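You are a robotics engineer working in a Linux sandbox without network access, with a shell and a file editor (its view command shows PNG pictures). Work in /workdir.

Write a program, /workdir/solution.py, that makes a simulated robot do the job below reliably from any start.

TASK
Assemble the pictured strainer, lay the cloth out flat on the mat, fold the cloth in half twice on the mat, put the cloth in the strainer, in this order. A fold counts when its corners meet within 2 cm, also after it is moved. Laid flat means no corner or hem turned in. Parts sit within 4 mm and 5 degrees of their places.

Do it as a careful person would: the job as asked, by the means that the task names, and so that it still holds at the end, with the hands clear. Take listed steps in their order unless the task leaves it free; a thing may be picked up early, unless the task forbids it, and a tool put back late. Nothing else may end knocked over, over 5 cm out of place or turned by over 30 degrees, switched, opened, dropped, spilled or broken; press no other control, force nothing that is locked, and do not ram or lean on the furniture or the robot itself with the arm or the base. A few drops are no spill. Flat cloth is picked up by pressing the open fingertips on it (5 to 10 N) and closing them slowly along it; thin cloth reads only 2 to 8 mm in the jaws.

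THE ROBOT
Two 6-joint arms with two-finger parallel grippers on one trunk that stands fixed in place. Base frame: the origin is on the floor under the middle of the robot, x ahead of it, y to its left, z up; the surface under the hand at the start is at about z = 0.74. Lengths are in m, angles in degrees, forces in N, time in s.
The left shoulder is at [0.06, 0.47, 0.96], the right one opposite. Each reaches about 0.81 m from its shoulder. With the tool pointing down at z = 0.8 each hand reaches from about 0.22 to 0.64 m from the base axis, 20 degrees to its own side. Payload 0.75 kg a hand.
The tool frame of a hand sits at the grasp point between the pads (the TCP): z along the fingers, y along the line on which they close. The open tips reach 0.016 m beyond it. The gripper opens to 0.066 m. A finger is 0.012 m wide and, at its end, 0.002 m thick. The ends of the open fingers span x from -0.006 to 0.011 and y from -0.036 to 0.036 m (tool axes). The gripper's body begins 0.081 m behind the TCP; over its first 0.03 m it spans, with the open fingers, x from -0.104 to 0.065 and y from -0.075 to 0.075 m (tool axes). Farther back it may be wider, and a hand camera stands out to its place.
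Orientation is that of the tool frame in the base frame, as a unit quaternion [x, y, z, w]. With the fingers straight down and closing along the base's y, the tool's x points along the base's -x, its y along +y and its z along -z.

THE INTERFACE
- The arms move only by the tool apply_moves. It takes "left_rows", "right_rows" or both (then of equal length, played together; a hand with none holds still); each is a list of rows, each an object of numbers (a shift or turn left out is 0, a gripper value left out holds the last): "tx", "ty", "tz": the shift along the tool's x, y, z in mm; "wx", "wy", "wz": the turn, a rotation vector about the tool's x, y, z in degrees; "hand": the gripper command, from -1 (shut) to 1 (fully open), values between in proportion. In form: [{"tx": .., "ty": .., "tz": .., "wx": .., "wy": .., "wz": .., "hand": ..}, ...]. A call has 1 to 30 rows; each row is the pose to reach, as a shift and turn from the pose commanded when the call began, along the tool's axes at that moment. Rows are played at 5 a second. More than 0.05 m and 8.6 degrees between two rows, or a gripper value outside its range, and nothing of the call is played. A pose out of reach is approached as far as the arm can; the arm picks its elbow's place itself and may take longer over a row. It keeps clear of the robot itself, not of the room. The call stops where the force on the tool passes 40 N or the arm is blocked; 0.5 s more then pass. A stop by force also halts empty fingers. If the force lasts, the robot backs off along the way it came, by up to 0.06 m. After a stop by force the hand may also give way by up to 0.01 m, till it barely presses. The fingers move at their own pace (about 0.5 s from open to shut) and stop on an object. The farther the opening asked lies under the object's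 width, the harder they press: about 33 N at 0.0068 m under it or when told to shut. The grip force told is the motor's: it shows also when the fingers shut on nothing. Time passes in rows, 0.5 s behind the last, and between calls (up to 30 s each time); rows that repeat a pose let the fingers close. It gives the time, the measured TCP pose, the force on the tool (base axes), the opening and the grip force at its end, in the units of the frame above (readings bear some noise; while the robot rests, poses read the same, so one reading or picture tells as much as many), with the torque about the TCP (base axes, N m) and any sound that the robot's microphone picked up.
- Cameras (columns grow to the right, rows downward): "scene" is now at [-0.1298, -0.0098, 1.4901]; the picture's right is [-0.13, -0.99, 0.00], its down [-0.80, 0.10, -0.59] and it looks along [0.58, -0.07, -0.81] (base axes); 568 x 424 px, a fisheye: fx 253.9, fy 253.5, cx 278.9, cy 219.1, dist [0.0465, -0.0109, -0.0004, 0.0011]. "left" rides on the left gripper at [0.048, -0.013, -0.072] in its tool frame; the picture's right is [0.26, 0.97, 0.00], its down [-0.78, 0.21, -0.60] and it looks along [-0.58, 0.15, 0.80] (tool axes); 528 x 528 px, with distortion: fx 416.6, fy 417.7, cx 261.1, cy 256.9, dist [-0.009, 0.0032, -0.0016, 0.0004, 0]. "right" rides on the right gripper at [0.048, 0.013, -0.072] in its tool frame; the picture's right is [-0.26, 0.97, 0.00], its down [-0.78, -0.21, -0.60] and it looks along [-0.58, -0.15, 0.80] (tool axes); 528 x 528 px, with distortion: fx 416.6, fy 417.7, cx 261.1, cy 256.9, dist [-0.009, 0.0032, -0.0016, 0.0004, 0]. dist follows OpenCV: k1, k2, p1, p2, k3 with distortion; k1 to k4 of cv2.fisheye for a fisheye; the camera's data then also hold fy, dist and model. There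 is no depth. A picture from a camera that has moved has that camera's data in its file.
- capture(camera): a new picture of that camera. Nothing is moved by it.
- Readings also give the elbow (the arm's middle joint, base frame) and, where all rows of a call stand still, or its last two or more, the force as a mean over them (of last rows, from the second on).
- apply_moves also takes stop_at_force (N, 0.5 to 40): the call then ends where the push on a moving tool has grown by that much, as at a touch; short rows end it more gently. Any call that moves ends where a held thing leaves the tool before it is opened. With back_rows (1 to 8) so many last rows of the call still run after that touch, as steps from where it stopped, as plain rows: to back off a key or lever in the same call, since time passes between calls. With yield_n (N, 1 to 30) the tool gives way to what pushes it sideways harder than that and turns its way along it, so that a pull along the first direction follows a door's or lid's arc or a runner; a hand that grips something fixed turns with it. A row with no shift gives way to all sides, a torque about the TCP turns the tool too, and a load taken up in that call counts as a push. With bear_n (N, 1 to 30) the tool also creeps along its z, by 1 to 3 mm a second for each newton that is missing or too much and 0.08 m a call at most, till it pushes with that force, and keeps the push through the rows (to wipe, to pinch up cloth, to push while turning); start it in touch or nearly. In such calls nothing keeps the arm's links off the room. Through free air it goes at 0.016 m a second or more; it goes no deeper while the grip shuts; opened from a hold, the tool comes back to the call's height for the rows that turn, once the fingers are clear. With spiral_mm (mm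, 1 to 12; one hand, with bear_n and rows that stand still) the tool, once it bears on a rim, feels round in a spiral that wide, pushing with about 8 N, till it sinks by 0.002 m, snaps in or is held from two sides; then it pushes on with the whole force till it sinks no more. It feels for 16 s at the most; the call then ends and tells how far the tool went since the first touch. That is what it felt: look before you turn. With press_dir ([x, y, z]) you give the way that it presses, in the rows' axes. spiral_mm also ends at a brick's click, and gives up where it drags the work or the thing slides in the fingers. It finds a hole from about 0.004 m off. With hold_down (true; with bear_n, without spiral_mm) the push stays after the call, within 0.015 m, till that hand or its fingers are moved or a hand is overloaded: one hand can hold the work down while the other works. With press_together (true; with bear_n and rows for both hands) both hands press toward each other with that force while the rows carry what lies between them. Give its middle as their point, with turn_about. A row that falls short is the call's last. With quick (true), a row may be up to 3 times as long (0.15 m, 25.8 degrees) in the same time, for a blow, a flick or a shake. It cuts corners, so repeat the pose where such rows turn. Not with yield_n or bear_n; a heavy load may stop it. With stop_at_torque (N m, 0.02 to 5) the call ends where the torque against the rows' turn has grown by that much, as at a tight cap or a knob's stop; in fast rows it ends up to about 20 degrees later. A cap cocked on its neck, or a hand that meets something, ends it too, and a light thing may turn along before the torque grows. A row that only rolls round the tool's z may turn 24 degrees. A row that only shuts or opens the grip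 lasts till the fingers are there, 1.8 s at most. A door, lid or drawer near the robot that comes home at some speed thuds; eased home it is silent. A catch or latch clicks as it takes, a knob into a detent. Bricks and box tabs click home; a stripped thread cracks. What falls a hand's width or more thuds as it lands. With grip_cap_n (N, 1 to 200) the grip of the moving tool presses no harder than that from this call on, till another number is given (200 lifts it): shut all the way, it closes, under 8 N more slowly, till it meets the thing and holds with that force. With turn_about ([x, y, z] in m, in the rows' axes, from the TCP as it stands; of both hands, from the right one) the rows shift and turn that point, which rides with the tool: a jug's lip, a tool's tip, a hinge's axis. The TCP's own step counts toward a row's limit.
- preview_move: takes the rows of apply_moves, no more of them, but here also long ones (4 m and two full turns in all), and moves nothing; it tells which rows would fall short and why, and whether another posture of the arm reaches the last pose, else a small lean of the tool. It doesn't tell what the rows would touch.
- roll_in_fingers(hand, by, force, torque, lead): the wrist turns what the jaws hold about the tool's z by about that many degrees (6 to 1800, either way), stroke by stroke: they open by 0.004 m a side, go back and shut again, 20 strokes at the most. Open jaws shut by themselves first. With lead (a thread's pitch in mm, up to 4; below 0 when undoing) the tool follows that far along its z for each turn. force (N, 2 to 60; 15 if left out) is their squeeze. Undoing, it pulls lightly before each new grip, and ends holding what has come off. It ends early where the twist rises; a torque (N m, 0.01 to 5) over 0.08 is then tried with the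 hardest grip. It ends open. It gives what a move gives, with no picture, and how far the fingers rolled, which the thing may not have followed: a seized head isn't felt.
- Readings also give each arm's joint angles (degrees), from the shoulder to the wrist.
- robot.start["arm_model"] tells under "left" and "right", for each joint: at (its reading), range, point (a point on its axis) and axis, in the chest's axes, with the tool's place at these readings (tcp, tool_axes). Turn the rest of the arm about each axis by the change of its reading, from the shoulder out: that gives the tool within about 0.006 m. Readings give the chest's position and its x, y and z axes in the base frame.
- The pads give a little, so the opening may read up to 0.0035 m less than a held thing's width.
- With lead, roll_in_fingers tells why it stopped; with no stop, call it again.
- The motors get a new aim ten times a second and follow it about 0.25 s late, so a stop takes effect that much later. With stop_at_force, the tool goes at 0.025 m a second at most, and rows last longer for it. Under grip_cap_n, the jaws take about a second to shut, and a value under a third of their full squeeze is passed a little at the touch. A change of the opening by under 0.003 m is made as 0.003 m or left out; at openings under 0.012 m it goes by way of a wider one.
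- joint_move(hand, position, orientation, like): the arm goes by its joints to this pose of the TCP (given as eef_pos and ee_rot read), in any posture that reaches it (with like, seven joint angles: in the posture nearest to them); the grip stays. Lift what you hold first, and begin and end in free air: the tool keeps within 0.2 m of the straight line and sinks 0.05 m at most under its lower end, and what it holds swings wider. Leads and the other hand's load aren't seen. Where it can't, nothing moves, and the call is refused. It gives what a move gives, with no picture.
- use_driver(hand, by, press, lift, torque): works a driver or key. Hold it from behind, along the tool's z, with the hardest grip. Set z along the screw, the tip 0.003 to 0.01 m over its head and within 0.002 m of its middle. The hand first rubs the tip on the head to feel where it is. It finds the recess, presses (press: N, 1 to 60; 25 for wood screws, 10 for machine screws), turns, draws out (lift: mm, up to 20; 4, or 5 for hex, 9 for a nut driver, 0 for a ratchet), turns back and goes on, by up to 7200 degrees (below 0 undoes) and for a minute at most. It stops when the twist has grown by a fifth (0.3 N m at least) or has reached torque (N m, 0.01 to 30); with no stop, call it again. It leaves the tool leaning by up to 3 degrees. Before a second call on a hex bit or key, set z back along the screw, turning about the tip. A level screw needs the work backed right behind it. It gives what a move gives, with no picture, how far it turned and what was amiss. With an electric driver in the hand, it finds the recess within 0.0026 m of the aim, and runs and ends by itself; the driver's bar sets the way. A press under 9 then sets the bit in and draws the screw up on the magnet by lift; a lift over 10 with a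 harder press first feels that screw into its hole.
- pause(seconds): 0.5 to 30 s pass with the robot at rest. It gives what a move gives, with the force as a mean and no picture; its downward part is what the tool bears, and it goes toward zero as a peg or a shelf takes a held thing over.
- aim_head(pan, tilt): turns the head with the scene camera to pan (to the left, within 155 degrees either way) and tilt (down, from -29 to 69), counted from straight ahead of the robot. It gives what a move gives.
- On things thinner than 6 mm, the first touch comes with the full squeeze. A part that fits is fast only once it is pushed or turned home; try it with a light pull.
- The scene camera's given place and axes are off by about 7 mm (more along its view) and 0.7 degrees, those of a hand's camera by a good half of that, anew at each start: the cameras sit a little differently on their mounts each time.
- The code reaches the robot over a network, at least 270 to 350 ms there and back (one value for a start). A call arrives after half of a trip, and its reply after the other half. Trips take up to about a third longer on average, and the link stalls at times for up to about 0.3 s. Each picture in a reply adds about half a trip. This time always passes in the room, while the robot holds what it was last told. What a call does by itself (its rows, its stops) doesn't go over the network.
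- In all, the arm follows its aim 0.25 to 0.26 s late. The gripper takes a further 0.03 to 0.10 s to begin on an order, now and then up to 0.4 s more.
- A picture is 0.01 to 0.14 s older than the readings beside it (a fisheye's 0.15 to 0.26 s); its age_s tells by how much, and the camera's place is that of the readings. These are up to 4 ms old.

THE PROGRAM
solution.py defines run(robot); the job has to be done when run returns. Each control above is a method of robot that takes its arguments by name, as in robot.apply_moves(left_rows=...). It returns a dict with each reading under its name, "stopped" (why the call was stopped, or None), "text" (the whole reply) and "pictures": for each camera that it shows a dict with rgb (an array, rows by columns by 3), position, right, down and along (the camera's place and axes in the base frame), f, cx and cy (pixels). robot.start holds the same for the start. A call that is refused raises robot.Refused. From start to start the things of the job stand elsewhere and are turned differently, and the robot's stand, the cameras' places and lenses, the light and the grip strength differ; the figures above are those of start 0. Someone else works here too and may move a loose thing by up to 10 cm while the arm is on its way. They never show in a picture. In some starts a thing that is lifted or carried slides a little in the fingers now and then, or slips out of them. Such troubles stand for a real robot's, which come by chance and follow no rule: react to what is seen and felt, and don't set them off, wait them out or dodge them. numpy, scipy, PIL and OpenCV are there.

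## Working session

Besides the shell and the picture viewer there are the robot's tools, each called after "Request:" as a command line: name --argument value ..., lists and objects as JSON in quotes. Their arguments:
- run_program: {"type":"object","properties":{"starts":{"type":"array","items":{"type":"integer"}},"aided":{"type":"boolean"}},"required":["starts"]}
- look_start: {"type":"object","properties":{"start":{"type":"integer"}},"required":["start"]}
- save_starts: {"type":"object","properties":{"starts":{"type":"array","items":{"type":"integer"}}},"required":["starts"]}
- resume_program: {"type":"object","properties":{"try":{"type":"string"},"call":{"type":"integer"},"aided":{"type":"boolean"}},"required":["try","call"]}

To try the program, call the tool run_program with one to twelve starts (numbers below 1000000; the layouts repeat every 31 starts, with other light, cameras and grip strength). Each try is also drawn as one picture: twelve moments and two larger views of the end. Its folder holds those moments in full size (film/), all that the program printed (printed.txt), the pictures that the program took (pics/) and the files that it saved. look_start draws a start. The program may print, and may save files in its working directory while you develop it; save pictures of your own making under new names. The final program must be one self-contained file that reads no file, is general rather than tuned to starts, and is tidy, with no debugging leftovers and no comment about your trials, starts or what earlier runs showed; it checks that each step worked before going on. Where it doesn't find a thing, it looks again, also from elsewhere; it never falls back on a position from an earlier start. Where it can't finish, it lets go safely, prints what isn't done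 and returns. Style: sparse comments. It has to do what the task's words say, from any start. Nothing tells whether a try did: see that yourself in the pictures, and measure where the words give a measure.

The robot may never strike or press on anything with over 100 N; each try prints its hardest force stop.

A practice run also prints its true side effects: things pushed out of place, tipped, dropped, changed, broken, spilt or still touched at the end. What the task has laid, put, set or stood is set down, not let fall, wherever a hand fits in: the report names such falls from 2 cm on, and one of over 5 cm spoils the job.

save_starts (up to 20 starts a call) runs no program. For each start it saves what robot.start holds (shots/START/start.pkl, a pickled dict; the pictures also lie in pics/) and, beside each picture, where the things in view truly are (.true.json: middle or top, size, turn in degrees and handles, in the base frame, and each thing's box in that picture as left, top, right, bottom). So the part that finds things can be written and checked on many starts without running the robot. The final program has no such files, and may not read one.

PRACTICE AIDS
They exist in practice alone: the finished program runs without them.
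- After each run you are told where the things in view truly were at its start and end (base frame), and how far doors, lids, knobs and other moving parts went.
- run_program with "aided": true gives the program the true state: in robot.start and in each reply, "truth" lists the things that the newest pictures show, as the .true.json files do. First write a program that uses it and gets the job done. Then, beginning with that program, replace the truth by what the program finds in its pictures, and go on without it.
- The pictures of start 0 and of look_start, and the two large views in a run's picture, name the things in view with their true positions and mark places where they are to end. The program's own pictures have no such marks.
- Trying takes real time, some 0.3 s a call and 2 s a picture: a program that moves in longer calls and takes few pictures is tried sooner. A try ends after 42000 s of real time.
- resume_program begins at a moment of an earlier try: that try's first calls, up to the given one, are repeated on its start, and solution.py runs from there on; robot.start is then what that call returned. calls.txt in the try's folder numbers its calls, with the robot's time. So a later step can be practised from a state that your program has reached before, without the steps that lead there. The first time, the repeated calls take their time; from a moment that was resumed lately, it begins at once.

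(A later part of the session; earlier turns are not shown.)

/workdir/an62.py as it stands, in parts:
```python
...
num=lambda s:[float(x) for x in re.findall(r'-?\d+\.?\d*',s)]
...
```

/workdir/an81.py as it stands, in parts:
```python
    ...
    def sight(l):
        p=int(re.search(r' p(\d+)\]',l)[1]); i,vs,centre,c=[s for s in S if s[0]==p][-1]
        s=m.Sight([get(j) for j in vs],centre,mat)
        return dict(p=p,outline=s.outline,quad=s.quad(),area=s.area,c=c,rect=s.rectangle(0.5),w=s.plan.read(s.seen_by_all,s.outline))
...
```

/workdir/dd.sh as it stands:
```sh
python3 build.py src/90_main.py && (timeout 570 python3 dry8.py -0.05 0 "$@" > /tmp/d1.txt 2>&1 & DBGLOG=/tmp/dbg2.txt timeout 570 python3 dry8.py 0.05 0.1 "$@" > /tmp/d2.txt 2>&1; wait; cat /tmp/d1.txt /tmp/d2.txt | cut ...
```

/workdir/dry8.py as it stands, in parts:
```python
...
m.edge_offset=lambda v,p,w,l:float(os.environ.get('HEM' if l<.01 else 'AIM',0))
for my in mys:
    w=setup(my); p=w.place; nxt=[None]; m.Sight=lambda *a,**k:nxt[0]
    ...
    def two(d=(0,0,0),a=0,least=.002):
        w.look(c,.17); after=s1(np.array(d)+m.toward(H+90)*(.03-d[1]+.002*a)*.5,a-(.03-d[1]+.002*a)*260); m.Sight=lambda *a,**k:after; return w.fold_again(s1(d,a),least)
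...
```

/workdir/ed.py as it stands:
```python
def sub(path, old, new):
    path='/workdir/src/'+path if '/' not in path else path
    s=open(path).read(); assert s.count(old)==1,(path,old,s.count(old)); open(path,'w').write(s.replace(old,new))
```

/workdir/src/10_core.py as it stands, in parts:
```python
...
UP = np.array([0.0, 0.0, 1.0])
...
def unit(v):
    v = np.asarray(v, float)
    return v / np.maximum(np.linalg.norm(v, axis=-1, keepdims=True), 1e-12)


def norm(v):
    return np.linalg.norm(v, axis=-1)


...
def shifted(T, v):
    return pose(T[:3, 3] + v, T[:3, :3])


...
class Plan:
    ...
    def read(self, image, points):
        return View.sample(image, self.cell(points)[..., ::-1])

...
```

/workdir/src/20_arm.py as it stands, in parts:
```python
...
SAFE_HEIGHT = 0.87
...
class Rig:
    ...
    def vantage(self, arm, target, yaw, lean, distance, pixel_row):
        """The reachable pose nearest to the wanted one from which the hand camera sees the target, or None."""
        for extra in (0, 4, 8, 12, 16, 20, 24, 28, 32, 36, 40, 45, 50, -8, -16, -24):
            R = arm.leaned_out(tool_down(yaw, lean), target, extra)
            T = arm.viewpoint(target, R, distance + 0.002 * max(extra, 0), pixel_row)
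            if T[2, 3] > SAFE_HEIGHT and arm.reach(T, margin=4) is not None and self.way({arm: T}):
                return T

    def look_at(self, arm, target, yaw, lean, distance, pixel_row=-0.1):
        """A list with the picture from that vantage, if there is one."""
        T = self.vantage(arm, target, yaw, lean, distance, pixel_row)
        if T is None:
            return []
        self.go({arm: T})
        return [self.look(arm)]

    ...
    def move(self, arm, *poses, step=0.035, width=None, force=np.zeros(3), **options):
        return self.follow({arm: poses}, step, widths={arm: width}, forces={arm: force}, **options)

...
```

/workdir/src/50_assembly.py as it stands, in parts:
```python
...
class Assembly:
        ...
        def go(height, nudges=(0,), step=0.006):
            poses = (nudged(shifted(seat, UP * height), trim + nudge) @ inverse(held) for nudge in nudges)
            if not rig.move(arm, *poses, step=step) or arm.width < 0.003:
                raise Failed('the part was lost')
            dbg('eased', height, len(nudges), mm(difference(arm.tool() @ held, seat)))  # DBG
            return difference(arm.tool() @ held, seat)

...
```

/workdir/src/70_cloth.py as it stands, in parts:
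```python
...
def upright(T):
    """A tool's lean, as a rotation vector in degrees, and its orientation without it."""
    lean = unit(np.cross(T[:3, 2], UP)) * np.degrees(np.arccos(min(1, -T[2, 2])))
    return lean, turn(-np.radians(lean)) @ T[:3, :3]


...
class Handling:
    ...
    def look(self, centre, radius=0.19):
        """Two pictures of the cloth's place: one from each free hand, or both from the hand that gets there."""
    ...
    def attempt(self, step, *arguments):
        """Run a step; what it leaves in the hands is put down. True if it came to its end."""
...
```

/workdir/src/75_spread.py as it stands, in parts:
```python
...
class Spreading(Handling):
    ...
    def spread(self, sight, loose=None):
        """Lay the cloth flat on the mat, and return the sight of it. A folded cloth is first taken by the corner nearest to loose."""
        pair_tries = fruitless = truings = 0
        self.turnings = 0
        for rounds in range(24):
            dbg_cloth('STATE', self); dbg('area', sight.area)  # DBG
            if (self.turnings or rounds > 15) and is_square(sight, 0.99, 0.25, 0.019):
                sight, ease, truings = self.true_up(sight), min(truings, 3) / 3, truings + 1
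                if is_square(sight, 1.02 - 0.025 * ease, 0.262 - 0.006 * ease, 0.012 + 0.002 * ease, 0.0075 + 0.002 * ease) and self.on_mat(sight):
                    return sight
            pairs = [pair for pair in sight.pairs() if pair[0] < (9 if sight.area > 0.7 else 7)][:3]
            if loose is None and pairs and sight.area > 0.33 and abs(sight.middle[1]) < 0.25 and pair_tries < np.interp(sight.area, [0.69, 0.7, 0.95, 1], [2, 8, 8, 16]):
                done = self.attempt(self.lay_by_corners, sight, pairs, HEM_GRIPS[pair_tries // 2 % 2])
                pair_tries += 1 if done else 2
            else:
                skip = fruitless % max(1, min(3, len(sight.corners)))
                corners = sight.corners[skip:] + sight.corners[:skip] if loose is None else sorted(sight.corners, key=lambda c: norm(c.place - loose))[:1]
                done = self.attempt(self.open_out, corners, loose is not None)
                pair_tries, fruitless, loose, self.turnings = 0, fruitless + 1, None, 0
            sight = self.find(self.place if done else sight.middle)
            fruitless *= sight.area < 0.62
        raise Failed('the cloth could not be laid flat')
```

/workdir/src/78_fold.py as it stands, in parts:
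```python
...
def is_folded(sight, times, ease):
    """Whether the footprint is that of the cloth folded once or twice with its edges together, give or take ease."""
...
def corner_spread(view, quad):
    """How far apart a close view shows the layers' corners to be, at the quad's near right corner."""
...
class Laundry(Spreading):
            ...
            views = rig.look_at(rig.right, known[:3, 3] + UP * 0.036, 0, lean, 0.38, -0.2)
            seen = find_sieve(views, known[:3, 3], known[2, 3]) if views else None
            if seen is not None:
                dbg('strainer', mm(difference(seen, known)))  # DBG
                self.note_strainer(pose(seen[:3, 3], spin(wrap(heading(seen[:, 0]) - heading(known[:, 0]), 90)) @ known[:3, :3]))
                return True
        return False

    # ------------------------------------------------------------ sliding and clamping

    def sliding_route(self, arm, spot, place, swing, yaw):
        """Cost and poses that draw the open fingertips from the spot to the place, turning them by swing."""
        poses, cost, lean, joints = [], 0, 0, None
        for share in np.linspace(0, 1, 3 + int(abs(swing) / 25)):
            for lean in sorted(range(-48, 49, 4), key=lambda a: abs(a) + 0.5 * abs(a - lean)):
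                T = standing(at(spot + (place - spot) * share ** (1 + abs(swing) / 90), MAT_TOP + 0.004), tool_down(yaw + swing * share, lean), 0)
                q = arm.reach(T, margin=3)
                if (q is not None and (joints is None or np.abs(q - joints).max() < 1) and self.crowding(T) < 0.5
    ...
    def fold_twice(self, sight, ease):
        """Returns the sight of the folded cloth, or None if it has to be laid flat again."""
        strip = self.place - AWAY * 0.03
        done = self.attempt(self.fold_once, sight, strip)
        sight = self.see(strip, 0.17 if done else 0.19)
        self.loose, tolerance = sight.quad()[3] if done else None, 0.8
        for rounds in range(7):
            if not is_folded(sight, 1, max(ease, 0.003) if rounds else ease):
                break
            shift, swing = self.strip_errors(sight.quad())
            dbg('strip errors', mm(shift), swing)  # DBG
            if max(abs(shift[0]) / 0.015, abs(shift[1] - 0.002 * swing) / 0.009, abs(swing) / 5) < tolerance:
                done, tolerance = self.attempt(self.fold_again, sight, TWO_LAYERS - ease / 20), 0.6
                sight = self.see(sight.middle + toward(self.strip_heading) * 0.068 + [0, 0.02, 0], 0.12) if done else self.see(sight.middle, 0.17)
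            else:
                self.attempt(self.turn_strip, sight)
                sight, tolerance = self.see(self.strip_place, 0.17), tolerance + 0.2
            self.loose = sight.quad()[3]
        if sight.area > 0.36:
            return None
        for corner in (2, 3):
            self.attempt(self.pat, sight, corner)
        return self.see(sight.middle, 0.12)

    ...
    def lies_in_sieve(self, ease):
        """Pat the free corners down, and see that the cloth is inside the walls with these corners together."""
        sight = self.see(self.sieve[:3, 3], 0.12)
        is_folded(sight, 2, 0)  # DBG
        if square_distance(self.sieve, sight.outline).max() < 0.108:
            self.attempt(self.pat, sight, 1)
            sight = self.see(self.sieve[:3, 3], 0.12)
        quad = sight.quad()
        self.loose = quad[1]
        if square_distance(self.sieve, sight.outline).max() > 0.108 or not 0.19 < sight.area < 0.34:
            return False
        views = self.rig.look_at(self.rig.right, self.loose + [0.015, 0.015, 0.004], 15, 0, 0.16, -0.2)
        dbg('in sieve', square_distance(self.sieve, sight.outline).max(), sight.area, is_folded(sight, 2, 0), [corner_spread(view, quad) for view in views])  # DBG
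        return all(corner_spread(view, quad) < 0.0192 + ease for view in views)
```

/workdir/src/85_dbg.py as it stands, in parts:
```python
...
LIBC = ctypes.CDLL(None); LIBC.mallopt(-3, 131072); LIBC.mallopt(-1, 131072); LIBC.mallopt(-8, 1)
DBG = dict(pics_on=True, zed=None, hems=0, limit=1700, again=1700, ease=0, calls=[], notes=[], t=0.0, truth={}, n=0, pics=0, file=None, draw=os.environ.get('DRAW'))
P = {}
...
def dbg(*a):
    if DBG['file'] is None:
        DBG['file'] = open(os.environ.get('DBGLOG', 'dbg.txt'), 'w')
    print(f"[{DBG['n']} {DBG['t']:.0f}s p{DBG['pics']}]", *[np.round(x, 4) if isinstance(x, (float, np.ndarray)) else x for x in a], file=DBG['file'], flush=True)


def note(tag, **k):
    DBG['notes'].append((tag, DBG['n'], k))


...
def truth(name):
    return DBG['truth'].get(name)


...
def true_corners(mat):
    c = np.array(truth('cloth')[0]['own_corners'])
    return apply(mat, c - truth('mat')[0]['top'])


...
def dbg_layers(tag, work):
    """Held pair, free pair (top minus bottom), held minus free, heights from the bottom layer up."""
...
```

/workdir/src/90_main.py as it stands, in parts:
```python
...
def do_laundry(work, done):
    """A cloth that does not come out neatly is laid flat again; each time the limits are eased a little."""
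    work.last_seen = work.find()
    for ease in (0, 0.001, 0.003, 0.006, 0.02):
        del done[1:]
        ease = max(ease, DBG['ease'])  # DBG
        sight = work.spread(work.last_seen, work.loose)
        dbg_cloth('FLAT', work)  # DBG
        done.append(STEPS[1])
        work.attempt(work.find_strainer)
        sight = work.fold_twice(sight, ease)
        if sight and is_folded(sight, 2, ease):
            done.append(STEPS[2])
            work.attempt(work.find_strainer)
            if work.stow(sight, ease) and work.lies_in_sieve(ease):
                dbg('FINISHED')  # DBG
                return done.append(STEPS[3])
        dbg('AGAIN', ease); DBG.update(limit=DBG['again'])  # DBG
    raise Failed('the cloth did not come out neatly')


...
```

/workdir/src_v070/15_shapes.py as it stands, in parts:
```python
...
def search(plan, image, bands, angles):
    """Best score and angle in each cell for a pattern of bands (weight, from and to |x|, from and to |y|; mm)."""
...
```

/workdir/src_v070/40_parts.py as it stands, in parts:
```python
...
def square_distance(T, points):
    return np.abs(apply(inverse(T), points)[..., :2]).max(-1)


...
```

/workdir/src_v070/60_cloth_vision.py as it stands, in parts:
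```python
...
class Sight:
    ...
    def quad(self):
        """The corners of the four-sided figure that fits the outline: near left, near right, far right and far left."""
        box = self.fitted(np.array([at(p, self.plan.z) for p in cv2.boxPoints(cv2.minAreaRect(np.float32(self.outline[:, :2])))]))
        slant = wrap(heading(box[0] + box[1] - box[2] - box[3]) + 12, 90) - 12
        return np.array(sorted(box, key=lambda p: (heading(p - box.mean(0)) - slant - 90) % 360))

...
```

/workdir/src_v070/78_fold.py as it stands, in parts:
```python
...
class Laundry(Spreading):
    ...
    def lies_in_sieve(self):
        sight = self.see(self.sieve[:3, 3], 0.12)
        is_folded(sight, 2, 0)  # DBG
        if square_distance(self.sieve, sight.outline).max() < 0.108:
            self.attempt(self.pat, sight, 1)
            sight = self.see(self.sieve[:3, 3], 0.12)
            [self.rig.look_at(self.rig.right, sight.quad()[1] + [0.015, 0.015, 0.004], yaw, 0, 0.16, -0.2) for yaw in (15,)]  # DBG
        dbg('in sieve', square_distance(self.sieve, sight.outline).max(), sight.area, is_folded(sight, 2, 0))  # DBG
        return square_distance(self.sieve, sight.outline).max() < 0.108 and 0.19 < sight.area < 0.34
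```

```bash
cd /workdir && python3 an79.py 062 065 069 070 2>&1 | cut -c1-170; cat an79.py | head -30
```

```text
062:161 f [  4   0] h [  2   7] | al [  2   6  -5  -2] out [ -2  -4  10   2] z [  1   9   6   8] 17 | al [  4   6  -5  -4] out [  0  -2   8  -0] z 9 14
062:162 f [ -2  -4] h [ -6  -2] | al [ -4  -4   5   4] out [ -2  -0   9   0] z [  1   2   3  11] 14
062:162 f [ 12  16] h [  6  -8] | al [-14   2  -2   3] out [-14  -2   8   2] z [  1   1   1  14] 26 | al [-14   4   0   0] out [-10   0   5  -0] z16 22
062:165 f [  4  -5] h [ -1  -2] | al [ -2  -1   1   1] out [ -3  -6   7   3] z [  3   4   1  15] 14
062:165 f [ -4  -5] h [ -4  -8] | al [  3  -1   1  -3] out [ -4  -0   0   1] z [  1   2   4   5] 8 | al [  1  -1   1  -6] out [ -3  -2   2   3] z10 12
062:167 f [  0   4] h [  2   5] | al [  1   2  -4  -1] out [ -3  -2   6   2] z [  1   3   5   7] 11 | al [-24   4   1  -1] out [  1  -4   1  -1] z 6 28
062:168 f [ -0  -1] h [ -1  -6] | al [  4   2  -5  -2] out [ -6  -4  11   4] z [  2   3   1   8] 19
062:168 f [-15 -13] h [ -4  -5] | al [  9  -7   1  -1] out [  5  -4 -16   4] z [  1   8   5   7] 22 | al [ 11  -5   5  -5] out [  1  -1 -14   8] z 9 24
062:170 f [ -6  -6] h [ -6  -3] | al [  3  -1  -1   1] out [ -4  -3   3   4] z [  1   4   5   8] 11
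062:170 f [-10  -2] h [ -1  -0] | al [  4   1  -1  -2] out [ -4  -2   3   2] z [  1   2  12  15] 16 | al [ -1   1   1  -9] out [ -0  -4   0   1] z12 16
062:187 f [ -4   7] h [  2  -6] | al [  2   0  -4  -0] out [-16 -15  15  15] z [  1   2   1   3] 31
062:187 no fold 2
065:169 f [ -2   6] h [ -1   4] | al [  0  -0  -5   4] out [ -1   1   1 -12] z [  1   2   9  12] 17 | al [-11  -2   2   4] out [ 11   3  -3 -17] z12 33
065:188 f [  4  -1] h [  7   6] | al [ -2   2  -5   4] out [  1  -1   1 -14] z [  1   7   9  12] 19 | al [  0   4  -3  -0] out [  2   0  -0 -11] z 8 14
065:189 no fold 2
065:190 f [ -3   5] h [ -5 -13] | al [  3   3  -3  -4] out [ -3   3   3  -7] z [  1   5   7  11] 13 | al [  0   4  -0  -3] out [  2   2  -2 -11] z 9 15
065:191 f [  2  -0] h [  4   5] | al [ -1   1  -3   4] out [ -1   1   2 -10] z [  1   4  11  10] 13 | al [ -2   2  -3   2] out [  2   0  -0 -14] z13 18
065:195 f [  4  -4] h [ 27 -11] | al [  1   4 -28  -1] out [  2  -1  -8   1] z [  1   9   8   9] 33
065:218 f [ -3   1] h [ -2  -0] | al [  2  -1  -7   1] out [ -4  -2   7   2] z [  1   2   4   5] 14 | al [ -1   1   1  -1] out [  0  -2   2   0] z 8 6
069:192 f [  1  -2] h [  9  -1] | al [ -5  -4   4  10] out [-15 -19  25  15] z [  1   2   1   4] 43
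069:193 f [  2  -1] h [  4  -3] | al [  3   5  -3  -5] out [ -3  -5   6   3] z [  1   2   1   9] 15 | al [  2   5  -2  -6] out [  0  -5   1  -0] z 9 14
069:194 f [ -2  -0] h [ -1   2] | al [  3   0  -1  -0] out [ -6  -5   6   5] z [  1   3   2   3] 12
069:196 f [ -1  -2] h [ -1  -0] | al [  3   2  -4  -2] out [ -4  -5  12   4] z [  1   5   1   5] 19
069:197 f [  1  -0] h [ -1  -3] | al [  1   3  -4  -1] out [ -6  -4   8   4] z [  1   3   1   7] 15 | al [  2   3  -2  -4] out [ -1  -3   5   1] z 9 10
069:198 no fold 2
069:199 f [ -3   1] h [  3 -16] | al [  4   2  -6  -2] out [ -1  -2   1   7] z [  1   3   5   6] 11 | al [  2   2  -2  -2] out [  3  -0  -2   0] z 7 8
069:200 f [ -2   2] h [  4  -6] | al [  0  -0  -1   3] out [ -9  -7  10   7] z [  1   2   1   6] 19
070:201 f [  4   3] h [  0  -3] | al [  1   5  -3  -1] out [ -2   0   7  -0] z [  5   8   6  12] 11 | al [ -0   4   0  -4] out [ -0   0   1  -1] z13 8
070:219 f [ -1  -0] h [  4  -3] | al [-11 -11  11  17] out [ 10   9 -14  -9] z [  2   4   1   1] 33 | al [-11 -11  11  14] out [ 17  16 -23 -16] z 7 45
070:220 f [ -2  -1] h [ -0  -3] | al [  4   2  -3  -2] out [ -3  -4   3   4] z [  1   3   4   5] 9 | al [  1   2  -1  -5] out [  2  -2   0  -0] z 7 8
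070:221 f [-11  -3] h [ -8 -23] | al [  5  -4 -14   4] out [ -3   3   4 -14] z [  3   7   8   5] 25 | al [  3  -2  -8   2] out [  0   4  -0 -17] z10 22
070:222 f [  3   4] h [  4  -2] | al [  3   6  -8  -3] out [ -1   1   1  -6] z [  2   4   7  13] 14 | al [  4   6  -6  -4] out [  1   1  -1  -8] z14 16
070:223 f [  2  -0] h [  2   1] | al [ -1   1  -5   4] out [ -0  -3   9   0] z [  1   2   1  11] 15 | al [ -4   0   3  -0] out [  3  -2   2  -6] z14 16
070:231 no fold 2
"""every pass: pair offsets before fold 2, layers after the pat, layers at the end"""
import sys,glob,numpy as np,re
from an62 import layers,rot,num
np.set_printoptions(suppress=True,precision=0,linewidth=250,formatter={'float':lambda x:'%3.0f'%x})
def Z(l):
    m=re.search(r'held (.*) free (.*) h-f (.*) h (.*) z (.*) most (\d+)',l)
    hd,fr,hf,h,z=[np.array(num(m[k])) for k in range(1,6)]
    c=np.array([-fr/2,fr/2,hf+hd/2,hf-hd/2]); return c,z,int(m[6])
for run in sys.argv[1:]:
  for d in sorted(glob.glob(f'runs/{run}_start*'),key=lambda s:int(s.split('start')[1])):
    try: L=open(d+'/dbg.txt').read().split('\n')
    except: continue
    F=[i for i,l in enumerate(L) if '] FLAT' in l]+[len(L)]
    for a,b in zip(F,F[1:]):
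        P=L[a:b]; e=[i for i,l in enumerate(P) if 'AGAIN' in l]; P=P[:e[0]] if e else P
        t=[i for i,l in enumerate(P) if 'Z both' in l]
        if not t: print(d[5:].replace('_start',':'),'no fold 2'); continue
        H=num([l for l in P[:t[-1]] if '] pulled [' in l][-1])[-1]
        R=rot(H); c=Z(P[t[-1]])[0]@R.T; s0=Z([l for l in P[:t[-1]] if 'Z seen' in l][-1])[0]@R.T
        S=[l for l in P[t[-1]:] if 'Z seen' in l]
        if len(S)<2: continue
        c2,z2,m2=Z(S[1]); c2=c2@R.T; c2-=np.median(c2,0)
        out=['f',(s0[1]-s0[0])[:2],'h',(s0[2]-s0[3])[:2],'| al',c2[:,0],'out',c2[:,1],'z',z2,m2]
        h=[i for i,l in enumerate(P) if 'Z hung' in l]
        E=[l for l in P[h[-1]:] if 'Z seen' in l] if h else []
        if E:
            c3,z3,m3=Z(E[-1]); c3=c3@rot(180).T; c3-=np.median(c3,0); out+=['| al',c3[:,0],'out',c3[:,1],'z%2d'%(z3.max()-58),m3]
        print(d[5:].replace('_start',':').ljust(7),*out)
```

```bash
cd /workdir && sed -n 153,383p src/20_arm.py
```

```text
class Rig:
    """The robot: both arms, in true poses, and the cameras."""

    def __init__(self, robot):
        self.robot = robot
        self.left, self.right = self.arms = Arm('left', robot.start), Arm('right', robot.start)
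        self.scene_error = np.zeros(6)
        self.scene_balance = np.ones(3)
        self.stopped = None
        self.holding = []

    @property
    def troubles(self):
        """What ends a step early. The last three come from fits to a picture that shows nothing of the thing."""
        return Failed, self.robot.Refused, ValueError, IndexError, cv2.error

    def other(self, arm):
        return self.right if arm is self.left else self.left

    def take(self, reply):
        for arm in self.arms:
            arm.read(reply)
        self.stopped = reply['stopped'] or next((line for line in reply['text'].splitlines() if 'out of reach' in line), None)

    def look(self, arm=None):
        """A picture of the arm's hand camera, or of the scene camera."""
        name = arm.name if arm else 'scene'
        picture = self.robot.capture(camera=name)['pictures'][name]
        if arm is None:
            view = View(picture, self.scene_balance)
            view.T = nudged(view.given, self.scene_error)
        else:
            view = View(picture, arm.balance, arm.fingers)
            q = arm.solve(view.given @ inverse(arm.given_mount), arm.q)
            view.q = arm.q = arm.q if q is None else q
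            view.T = arm.tool() @ arm.mount
        view.arm = arm
        dbg_view(view)  # DBG
        return view

    def rise(self, arm, height, width=None):
        """Straight up, drawing in toward the shoulder if the arm would not reach."""
        T = arm.tool(arm.goal)
        for inward in np.arange(0, 0.2, 0.01):
            goal = arm.drawn_in(shifted(T, UP * height), inward)
            if arm.reach(goal, arm.goal) is not None:
                return self.move(arm, goal, step=0.025, width=width)

    def vantage(self, arm, target, yaw, lean, distance, pixel_row):
        """The reachable pose nearest to the wanted one from which the hand camera sees the target, or None."""
        for extra in (0, 4, 8, 12, 16, 20, 24, 28, 32, 36, 40, 45, 50, -8, -16, -24):
            R = arm.leaned_out(tool_down(yaw, lean), target, extra)
            T = arm.viewpoint(target, R, distance + 0.002 * max(extra, 0), pixel_row)
            if T[2, 3] > SAFE_HEIGHT and arm.reach(T, margin=4) is not None and self.way({arm: T}):
                return T

    def look_at(self, arm, target, yaw, lean, distance, pixel_row=-0.1):
        """A list with the picture from that vantage, if there is one."""
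        T = self.vantage(arm, target, yaw, lean, distance, pixel_row)
        if T is None:
            return []
        self.go({arm: T})
        return [self.look(arm)]

    def rest(self, seconds):
        self.take(self.robot.pause(seconds=seconds))

    def sync(self, arm, q):
        """Go to q by a joint move, after which the commanded pose is known."""
        arm.way, arm.bias = np.sign(q - arm.q), np.zeros(6)
        aim = arm.command(q, np.zeros(3))
        T = arm.chain(aim)[0]
        with contextlib.suppress(self.robot.Refused):
            self.take(self.robot.joint_move(hand=arm.name, position=T[:3, 3].tolist(),
                                            orientation=Rotation.from_matrix(T[:3, :3]).as_quat().tolist(),
                                            like=np.insert(np.degrees(aim), 2, 0.0).tolist()))
            arm.goal, arm.aim, arm.lost = q, aim, False

    def play(self, paths, widths=None, forces=None, **options):
        """Follow joint paths of equal length. Widths and forces may be given per arm, as one value or one per row."""
        count = len(next(iter(paths.values())))
        aims, grips = {}, {}
        for arm, path in paths.items():
            push = np.broadcast_to((forces or {}).get(arm, np.zeros(3)), (count, 3))
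            aims[arm] = [arm.aim]
            for before, q, force in zip([arm.goal] + list(path), path, push):
                arm.way = np.where(np.abs(q - before) > np.radians(0.03), np.sign(q - before), arm.way)
                aims[arm].append(arm.command(q, force))
            if (widths or {}).get(arm) is not None:
                grips[arm] = np.broadcast_to(widths[arm], count)
            arm.goal = path[-1]
        rows = []
        for i in range(count):
            steps = [difference(arm.chain(a[i + 1])[0], arm.chain(a[i])[0]) for arm, a in aims.items()]
            parts = int(max(max(norm(s[:3]) / 0.048, np.degrees(norm(s[3:])) / 8.3) for s in steps)) + 1
            rows += [(i, {arm: a[i] + (a[i + 1] - a[i]) * k / parts for arm, a in aims.items()})
                     for k in range(1, parts + 1)]
        for first in range(0, len(rows), 30):
            batch = rows[first:first + 30]
            call = {arm.name + '_rows': [self.row(arm, row[arm], grips[arm][i] if arm in grips else None)
                                         for i, row in batch] for arm in paths}
            self.take(self.robot.apply_moves(**call, **options))
            for arm in paths:
                arm.aim = batch[-1][1][arm]
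            dbg_play(self, paths, forces, first + 30 >= len(rows))  # DBG
            if self.stopped:
                for arm in paths:
                    arm.goal, arm.lost, arm.bias = arm.q, True, np.zeros(6)
                    arm.aim = arm.command(arm.q, np.zeros(3))
                return False
        return True

    @staticmethod
    def row(arm, aim, width):
        step = inverse(arm.chain(arm.aim)[0]) @ arm.chain(aim)[0]
        values = np.r_[step[:3, 3] * 1000, np.degrees(rotvec(step[:3, :3]))]
        row = dict(zip(('tx', 'ty', 'tz', 'wx', 'wy', 'wz'), values.tolist()))
        if width is not None:
            row['hand'] = float(np.clip(2 * width / FULL_OPEN - 1, -1, 1))
        return row

    @staticmethod
    def lines(routes, step, begin=None):
        """Joint paths along straight lines through each arm's poses, all arms passing them together."""
        paths = {arm: [begin[arm] if begin else arm.goal] for arm in routes}
        for leg in zip(*routes.values()):
            starts = [arm.tool(paths[arm][-1]) for arm in routes]
            moves = [difference(T, S) for T, S in zip(leg, starts)]
            count = int(max(max(norm(m[:3]) / step, np.degrees(norm(m[3:])) / 7) for m in moves)) + 1
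            for arm, S, m in zip(routes, starts, moves):
                for k in range(1, count + 1):
                    T = nudged(S, m * k / count)
                    detours = (D for d in np.arange(0, 0.08, 0.003) for D in (arm.drawn_in(T, d), shifted(T, [d / 2, 0, 0])))
                    q = next((q for q in (arm.reach(D, paths[arm][-1], margin=0) for D in detours) if q is not None), None)
                    if q is None or np.abs(q - paths[arm][-1]).max() > 1:
                        raise Failed(f'the {arm.name} arm does not reach its way')
                    paths[arm].append(q)
        return {arm: path[1:] for arm, path in paths.items()}

    def follow(self, routes, step=0.035, **options):
        for arm, route in routes.items():
            arm.bias = arm.bias * np.exp(-norm(route[-1][:3, 3] - arm.tool(arm.goal)[:3, 3]) / 0.1)
        return self.play(self.lines(routes, step), **options)

    def move(self, arm, *poses, step=0.035, width=None, force=np.zeros(3), **options):
        return self.follow({arm: poses}, step, widths={arm: width}, forces={arm: force}, **options)

    def travel(self, goals, widths=None):
        """Free moves by the joints, for hands that are above the things on the table."""
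        paths = {}
        for arm, T in goals.items():
            q = arm.reach(T, margin=0)
            if q is None:
                raise Failed(f'the {arm.name} arm does not reach its goal')
            if arm.lost:
                self.sync(arm, arm.q)
            paths[arm], arm.bias = q, np.zeros(6)
        count = 1
        for arm, q in paths.items():
            marks = [arm.tool(arm.goal + (q - arm.goal) * t) for t in np.linspace(0, 1, 9)]
            moves = np.array([difference(b, a) for a, b in zip(marks, marks[1:])])
            count = max(count, int(8 * max(norm(moves[:, :3]).max() / 0.044, np.degrees(norm(moves[:, 3:]).max()) / 7.8)) + 1)
        return self.play({arm: np.linspace(arm.goal, q, count + 1)[1:] for arm, q in paths.items()},
                         widths if isinstance(widths, dict) else dict.fromkeys(paths, widths))

    def way(self, goals):
        """Stages of free moves to the goals in which the arms keep apart, or None."""
        def apart(stages):
            joints = [{arm: arm.goal for arm in self.arms}]
            for stage in stages:
                joints.append(joints[-1] | {arm: arm.reach(T, margin=0) for arm, T in stage.items()})
            return all(q is not None for qs in joints for q in qs.values()) and all(
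                arm_gap({arm: a[arm] + (b[arm] - a[arm]) * t for arm in a}) > least
                for a, b in zip(joints, joints[1:]) for t in np.linspace(0.1, 1, 12))

        least = min(0.008, arm_gap({arm: arm.goal for arm in self.arms}))
        free = [arm for arm in self.arms if arm not in self.holding]
        back = {arm: shifted(arm.tool(arm.goal), [0, 0.09 * arm.side, 0.01]) for arm in free}
        short = {arm: shifted(T, [0, 0.09 * arm.side, 0.01]) for arm, T in goals.items()}
        parked = {arm: self.parked(arm) for arm in free}
        ways = [[goals], [short, goals], [back, goals], [back, short, goals], [parked, goals], [back, parked, goals],
                [parked, short, goals]]
        return next(filter(apart, ways), None)

    def go(self, goals, widths=FULL_OPEN):
        """Free moves at a safe height; a free arm makes room."""
        for _ in range(3):
            for arm in self.arms:
                if arm not in self.holding and tips(arm.tool())[2] < SAFE_HEIGHT - 0.025:
                    self.rise(arm, SAFE_HEIGHT - tips(arm.tool(arm.goal))[2])
            way = self.way(goals)
            dbg('NO WAY') if not way else None  # DBG
            if way and all(self.travel(stage, widths) for stage in way):
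                return
            for arm in set(self.arms) - set(self.holding):
                with contextlib.suppress(Failed):
                    self.move(arm, shifted(arm.tool(arm.goal), [0, 0.05 * arm.side, 0]))
        raise Failed('the hands are in each other\'s way')

    def settle(self, arms, tolerance=0.001, turn_tolerance=0.5, tries=4):
        """Correct what sag and friction have left between the arms and their goals."""
        for _ in range(tries):
            off = [arm for arm in arms if not self.arrived(arm, tolerance, turn_tolerance)]
            if not off:
                return True
            for arm in off:
                error = arm.goal - arm.q
                error[np.abs(error) < np.radians([0.05, 0.05, 0.05, 0.12, 0.08, 0.25])] = 0
                arm.way = np.where(error * arm.way > 0, arm.way, np.where(error == 0, arm.way, np.sign(error) * 0.9))
                arm.bias = arm.bias + 0.7 * np.clip(error, -0.04, 0.04)
            self.play({arm: [arm.goal] for arm in off})
        return all(self.arrived(arm, tolerance, turn_tolerance) for arm in arms)

    @staticmethod
    def arrived(arm, tolerance, turn_tolerance):
        error = difference(arm.tool(arm.goal), arm.tool())
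        return norm(error[:3]) < tolerance and np.degrees(norm(error[3:])) < turn_tolerance

    def grip(self, arms, width, force=np.zeros(3), **options):
        return self.play({arm: [arm.goal] for arm in arms}, {arm: width for arm in arms},
                         {arm: force for arm in arms}, **options)

    @staticmethod
    def parked(arm):
        return pose([0.34, 0.56 * arm.side, 0.98], tool_down(0))

    def park(self, *arms):
        away = [arm for arm in arms or self.arms if norm(difference(arm.tool(), self.parked(arm))) > 0.05 or arm.width < 0.06]
        if away:
            self.go({arm: self.parked(arm) for arm in away})
```

```bash
cd /workdir && cat > an98.py <<'E'
import sys,glob,re,numpy as np
from an62 import num
rows=[]
for d in sorted(glob.glob('runs/0[67][0-9]_start*')):
    try: L=open(d+'/dbg.txt').read().split('\n')
    except: continue
    for i,l in enumerate(L):
        if 'Z lifted' in l:
            S=[k for k in range(i,min(i+12,len(L))) if 'Z seen held' in L[k]]
            if not S or 'folded? 1' not in L[S[0]+1]: continue
            m=re.search(r'held (.*) free (.*) h-f',L[S[0]]); h,f=num(m[1]),num(m[2])
            m=re.search(r'held (.*) free (.*) h-f .* z (.*) most \d+ (.*)',l)
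            rows.append((max(np.hypot(*h[:2]),np.hypot(*f[:2])),d[5:],h,f,L[S[0]+1].split('folded? 1')[1],m[3],m[4]))
for r in sorted(rows)[-22:]: print('%2.0f'%r[0],*r[1:])
print(len(rows), np.median([r[0] for r in rows]))
E
python3 an98.py
```

```text
10 060_start133 [2.0, -10.0, 4.0] [0.0, 0.0, 10.0]  0.527 [279. 138. 273. 138.] 0.0039 [39, 38, 34, 36] [2.2, 2.6]
10 060_start125 [5.0, -9.0, 3.0] [-1.0, -8.0, 2.0]  0.5256 [273. 133. 291. 136.] 0.0041 [30, 32, 36, 38] [2.2, 2.3]
11 060_start126 [8.0, -7.0, 1.0] [-5.0, 1.0, 13.0]  0.5261 [279. 136. 281. 135.] 0.0067 [36, 41, 34, 34] [1.9, 2.1]
11 060_start129 [-3.0, 1.0, 10.0] [-10.0, 5.0, 12.0]  0.5404 [275. 143. 278. 140.] 0.0057 [35, 43, 35, 35] [2.2, 1.8]
11 061_start160 [1.0, 5.0, 5.0] [-10.0, 5.0, 15.0]  0.5432 [277. 140. 281. 142.] 0.0087 [35, 41, 29, 33] [2.0, 2.0]
11 061_start157 [3.0, -11.0, 4.0] [-10.0, -2.0, 16.0]  0.5231 [277. 135. 279. 137.] 0.0073 [40, 50, 37, 36] [2.2, 1.9]
12 060_start128 [-6.0, -10.0, 13.0] [4.0, -5.0, 2.0]  0.5275 [273. 133. 286. 138.] 0.0044 [37, 38, 44, 37] [1.9, 2.3]
14 062_start187 [0.0, 5.0, 1.0] [-6.0, 13.0, 12.0]  0.5278 [277. 130. 281. 142.] 0.0068 [34, 46, 38, 38] [2.1, 2.2]
15 061_start155 [-1.0, 2.0, 3.0] [-5.0, 14.0, 8.0]  0.5418 [273. 137. 286. 141.] 0.0036 [35, 44, 41, 39] [2.3, 2.3]
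16 062_start161 [16.0, -3.0, 1.0] [-1.0, -5.0, 8.0]  0.5217 [274. 139. 279. 134.] 0.0086 [36, 36, 41, 46] [2.1, 1.9]
17 060_start130 [7.0, 15.0, 14.0] [-1.0, 8.0, 12.0]  0.5193 [275. 134. 282. 135.] 0.0066 [37, 40, 43, 47] [2.3, 2.1]
18 069_start199 [-18.0, -1.0, 5.0] [1.0, 3.0, 6.0]  0.523 [276. 139. 274. 136.] 0.0074 [36, 37, 59, 38] [2.3, 2.1]
18 060_start127 [-18.0, -3.0, 5.0] [0.0, -2.0, 5.0]  0.5418 [278. 142. 277. 138.] 0.0048 [34, 35, 52, 35] [2.2, 1.9]
18 061_start156 [1.0, 3.0, 3.0] [-16.0, 9.0, 19.0]  0.5246 [272. 134. 282. 138.] 0.0067 [36, 58, 34, 39] [1.8, 1.9]
19 062_start168 [-3.0, 5.0, 4.0] [-10.0, 16.0, 8.0]  0.5251 [272. 136. 286. 134.] 0.0052 [38, 47, 40, 40] [2.0, 2.2]
20 062_start162 [-7.0, -6.0, 19.0] [13.0, -15.0, 11.0]  0.5388 [277. 141. 276. 137.] 0.0059 [35, 34, 48, 37] [2.3, 1.9]
25 070_start221 [-22.0, 11.0, 8.0] [-2.0, 10.0, 13.0]  0.5338 [276. 139. 288. 139.] 0.0124 [34, 36, 60, 44] [2.3, 2.0]
28 070_start231 [-7.0, -21.0, 9.0] [-21.0, -18.0, 3.0]  0.536 [278. 132. 293. 142.] 0.0169 [24, 51, 49, 40] [1.9, 2.2]
28 065_start195 [-14.0, -24.0, 3.0] [-3.0, -4.0, 18.0]  0.5275 [275. 140. 279. 136.] 0.0039 [37, 40, 48, 34] [2.2, 2.0]
29 072_start230 [2.0, -4.0, 0.0] [-29.0, -4.0, 3.0]  0.5284 [266. 137. 281. 142.] 0.0051 [40, 62, 36, 34] [2.2, 2.2]
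36 065_start189 [4.0, -12.0, 9.0] [-27.0, -24.0, 1.0]  0.5373 [278. 134. 295. 139.] 0.0195 [24, 53, 39, 40] [2.3, 2.2]
37 060_start136 [-34.0, 15.0, 1.0] [-7.0, 19.0, 10.0]  0.5363 [278. 139. 286. 137.] 0.0049 [43, 46, 70, 37] [2.5, 1.9]
62 7.447941497572213
```

```bash
cd /workdir && python3 - <<'E'
from ed import sub
sub('78_fold.py','''    # ------------------------------------------------------------ sliding and clamping
''','''    def corners_meet(self, arm, quad, corner, yaw, limit):
        """Whether a close look shows the layers together at that corner of the quad."""
        rig, target = self.rig, quad[corner] + unit(quad.mean(0) - quad[corner]) * 0.021 + UP * 0.004
        lift = UP * max(0, SAFE_HEIGHT - 0.064 - target[2])
        above = rig.vantage(arm, target + lift, yaw, 0, 0.16, -0.2)
        if above is None:
            return True
        rig.go({arm: above})
        rig.move(arm, shifted(above, -lift), step=0.02)
        spread = corner_spread(rig.look(arm), np.roll(quad, 1 - corner, 0))
        dbg('spread', arm.name, corner, spread, limit, int(norm(upright(above)[0]))); dbg_layers('close', self); note('close', index=DBG['pics'], quad=np.roll(quad, 1 - corner, 0), corners=true_corners(self.mat) if truth('cloth') else None)  # DBG
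        return spread < limit

    # ------------------------------------------------------------ sliding and clamping
''')
sub('78_fold.py','''abs(swing) / 5) < tolerance:
                done, tolerance''','''abs(swing) / 5) < tolerance:
                if not all(self.attempt(self.corners_meet, self.rig.left, sight.quad(), corner, self.strip_heading + yaw, 0.016 + ease)
                           for corner, yaw in ((3, -105), (0, -75))):
                    break
                done, tolerance''')
sub('78_fold.py','''        views = self.rig.look_at(self.rig.right, self.loose + [0.015, 0.015, 0.004], 15, 0, 0.16, -0.2)
        dbg('in sieve', square_distance(self.sieve, sight.outline).max(), sight.area, is_folded(sight, 2, 0), [corner_spread(view, quad) for view in views])  # DBG
        return all(corner_spread(view, quad) < 0.0192 + ease for view in views)''','''        dbg('in sieve', square_distance(self.sieve, sight.outline).max(), sight.area, is_folded(sight, 2, 0))  # DBG
        return self.attempt(self.corners_meet, self.rig.right, quad, 1, 15, 0.018 + ease)''')
sub('90_main.py','(0, 0.001, 0.003, 0.006, 0.02)','(0, 0, 0, 0.001, 0.003, 0.02)')
sub('90_main.py','each time the limits are eased a little','after some tries the limits are eased')
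s=open('dry8.py').read()
s=s.replace("        pat_v=","        **{f'close_{i}':(lambda d=d,a=a:(w.look(c,.17),[w.corners_meet(w.rig.left,s1(d,a).quad(),k,H+y,.016) for k,y in((3,-105),(0,-75))],two(d,a))[2]) for i,(d,a) in enumerate([((0,0,0),0),((.015,-.005,0),-4.5),((-.015,0.005,0),4.5)])},\n        pat_v=")
s=s.replace("for my in mys:","m.corner_spread=lambda v,q:0.005\nfor my in mys:",1)
open('dry8.py','w').write(s)
E
sh dd.sh close; grep -h "spread" /tmp/dbg2.txt dbg.txt /tmp/dbg.txt 2>/dev/null | tail -30
```

```text
-0.05 close_0 True rows 218 cpu 1.7 {'jump': 0.17, 'gap': 0.01}
-0.05 close_1 True rows 199 cpu 1.6 {'jump': 0.225, 'gap': 0.016}
-0.05 close_2 True rows 202 cpu 1.7 {'jump': 0.203, 'gap': 0.013}
0.0 close_0 True rows 194 cpu 1.5 {'jump': 0.22, 'gap': 0.019}
0.0 close_1 True rows 202 cpu 1.5 {'jump': 0.216, 'gap': 0.021}
0.0 close_2 True rows 205 cpu 1.5 {'jump': 0.22, 'gap': 0.012}
0.05 close_0 True rows 198 cpu 1.4 {'jump': 0.207, 'gap': 0.045}
0.05 close_1 True rows 236 cpu 1.4 {'jump': 0.226, 'gap': 0.011}
0.05 close_2 True rows 214 cpu 1.3 {'jump': 0.189, 'gap': 0.043}
0.1 close_0 True rows 205 cpu 1.3 {'jump': 0.225, 'gap': 0.04}
0.1 close_1 True rows 211 cpu 1.6 {'jump': 0.226, 'gap': 0.018}
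0.1 close_2 True rows 218 cpu 1.3 {'jump': 0.191, 'gap': 0.04}
[0 0s p0] spread left 3 0.005 0.016 7
[0 0s p0] spread left 0 0.005 0.016 0
[0 0s p0] spread left 3 0.005 0.016 11
[0 0s p0] spread left 0 0.005 0.016 0
[0 0s p0] spread left 3 0.005 0.016 4
[0 0s p0] spread left 0 0.005 0.016 0
[0 0s p0] spread left 3 0.005 0.016 4
[0 0s p0] spread left 0 0.005 0.016 0
[0 0s p0] spread left 3 0.005 0.016 8
[0 0s p0] spread left 0 0.005 0.016 0
[0 0s p0] spread left 3 0.005 0.016 0
[0 0s p0] spread left 0 0.005 0.016 0
[0 0s p0] spread left 3 0.005 0.016 7
[0 0s p0] spread left 0 0.005 0.016 0
[0 0s p0] spread left 3 0.005 0.016 11
[0 0s p0] spread left 0 0.005 0.016 0
[0 0s p0] spread left 3 0.005 0.016 4
[0 0s p0] spread left 0 0.005 0.016 0
[0 0s p0] spread left 3 0.005 0.016 8
[0 0s p0] spread left 0 0.005 0.016 0
[0 0s p0] spread left 3 0.005 0.016 12
[0 0s p0] spread left 0 0.005 0.016 0
[0 0s p0] spread left 3 0.005 0.016 4
[0 0s p0] spread left 0 0.005 0.016 0
```

```bash
cd /workdir && grep -E "STEP|STATE|SQUARED|square\?|DONE" runs/072_start230/dbg.txt | awk -F'[][ s]+' '$3<1340' | cut -c1-150 | head -80
```

```text
[254 398s p63] STATE open 0.25 top 0.805 [[668, 353, -3], [637, 265, -3], [581, 209, -3], [612, 327, 22]] sides [ 94  79 125  67]
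[254 398s p63] STEP open_out
[360 618s p67] DONE run True [40.2, 66.0]
[364 623s p69] STATE open 0.38 top 0.778 [[553, 110, 1], [479, -53, 1], [449, -192, 2], [489, -97, 16]] sides [179 142 104 217]
[364 623s p69] STEP open_out
[381 655s p69] DONE run False [30.1, 66.0]
[384 659s p71] STATE open 0.38 top 0.778 [[556, 108, 1], [479, -53, 1], [449, -192, 2], [489, -97, 17]] sides [178 142 104 216]
[384 659s p71] STEP open_out
[404 710s p72] DONE run False [29.8, 66.0]
[411 720s p76] STATE open 0.25 top 0.785 [[433, 243, -3], [404, 274, 5], [374, 248, -3], [373, 238, 30]] sides [43 40 34 69]
[411 720s p76] STEP open_out
[425 759s p77] DONE run False [30.0, 66.0]
[429 764s p79] STATE open 0.32 top 0.78 [[413, 199, 31], [461, 174, 16], [362, 139, 1], [440, 280, -3]] sides [ 56 107 162  92]
[429 764s p79] STEP open_out
[519 964s p83] DONE run True [39.8, 65.6]
[523 968s p85] STATE open 0.4 top 0.775 [[547, -170, 13], [397, 9, 1], [506, 39, 15], [440, 47, 3]] sides [233 114  68 242]
[523 968s p85] STEP open_out
[537 1006s p86] DONE run False [30.2, 65.6]
[544 1014s p90] STATE open 0.24 top 0.805 [[362, 210, -3], [438, 282, -3], [393, 122, 17], [489, 98, 1]] sides [105 168 100 169]
[544 1014s p90] STEP open_out
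[606 1151s p93] DONE run True [40.0, 65.8]
[609 1154s p95] STATE open 0.76 top 0.772 [[513, 103, 16], [531, -144, 28], [325, -131, 1], [381, 135, 18]] sides [248 208 272 136]
[609 1154s p95] STEP lay_by_corners
[624 1193s p95] DONE run True [30.4, 30.4]
[628 1199s p97] STATE open 0.88 top 0.761 [[325, 122, 9], [315, -139, 14], [538, -156, 11], [541, 110, 8]] sides [261 224 266 216]
[628 1199s p97] STEP lay_by_corners
[644 1244s p97] DONE run True [30.4, 30.4]
[648 1250s p99] STATE open 0.96 top 0.761 [[578, 110, 5], [573, -161, 17], [313, -171, 1], [307, 100, 1]] sides [271 261 271 271]
[648 1250s p99] square? 1.0463 [274. 277. 275. 276.] 0.008 [4, 2, 4, 1]
[648 1250s p99] STEP square_up
[657 1273s p99] DONE run True [0.0, 0.0]
[657 1273s p99] STEP square_up
[669 1297s p99] DONE run True [0.0, 0.0]
[673 1301s p101] SQUARED open 0.97 top 0.758 [[577, 112, 1], [578, -163, 11], [310, -173, 1], [306, 100, 1]] sides [275 268 273 271]
[673 1301s p101] square? 1.0514 [275. 277. 274. 278.] 0.0073 [3, 1, 1, 6]
[673 1301s p101] STEP square_up
[684 1326s p101] DONE run True [0.0, 0.0]
[691 1334s p105] SQUARED open 1.0 top 0.757 [[576, 112, 1], [578, -165, 9], [305, -168, 1], [302, 106, 1]] sides [277 273 274 274]
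[691 1334s p105] square? 1.0687 [274. 282. 278. 278.] 0.0055 [1, 0, 0, 5]
[691 1334s p105] square? 1.0687 [274. 282. 278. 278.] 0.0055 [1, 0, 0, 5]
[691 1334s p105] STEP find_strainer
[693 1338s p106] DONE run True [65.6, 65.8]
[693 1338s p106] STEP fold_once
```

```bash
cd /workdir && python3 - <<'E'
from ed import sub
sub('75_spread.py','for rounds in range(24):','for rounds in range(32):')
sub('85_dbg.py','limit=1700, again=1700','limit=1500, again=1500')
E
python3 build.py src/90_main.py && cp -r src src_v073
```

```text
(no output)
```

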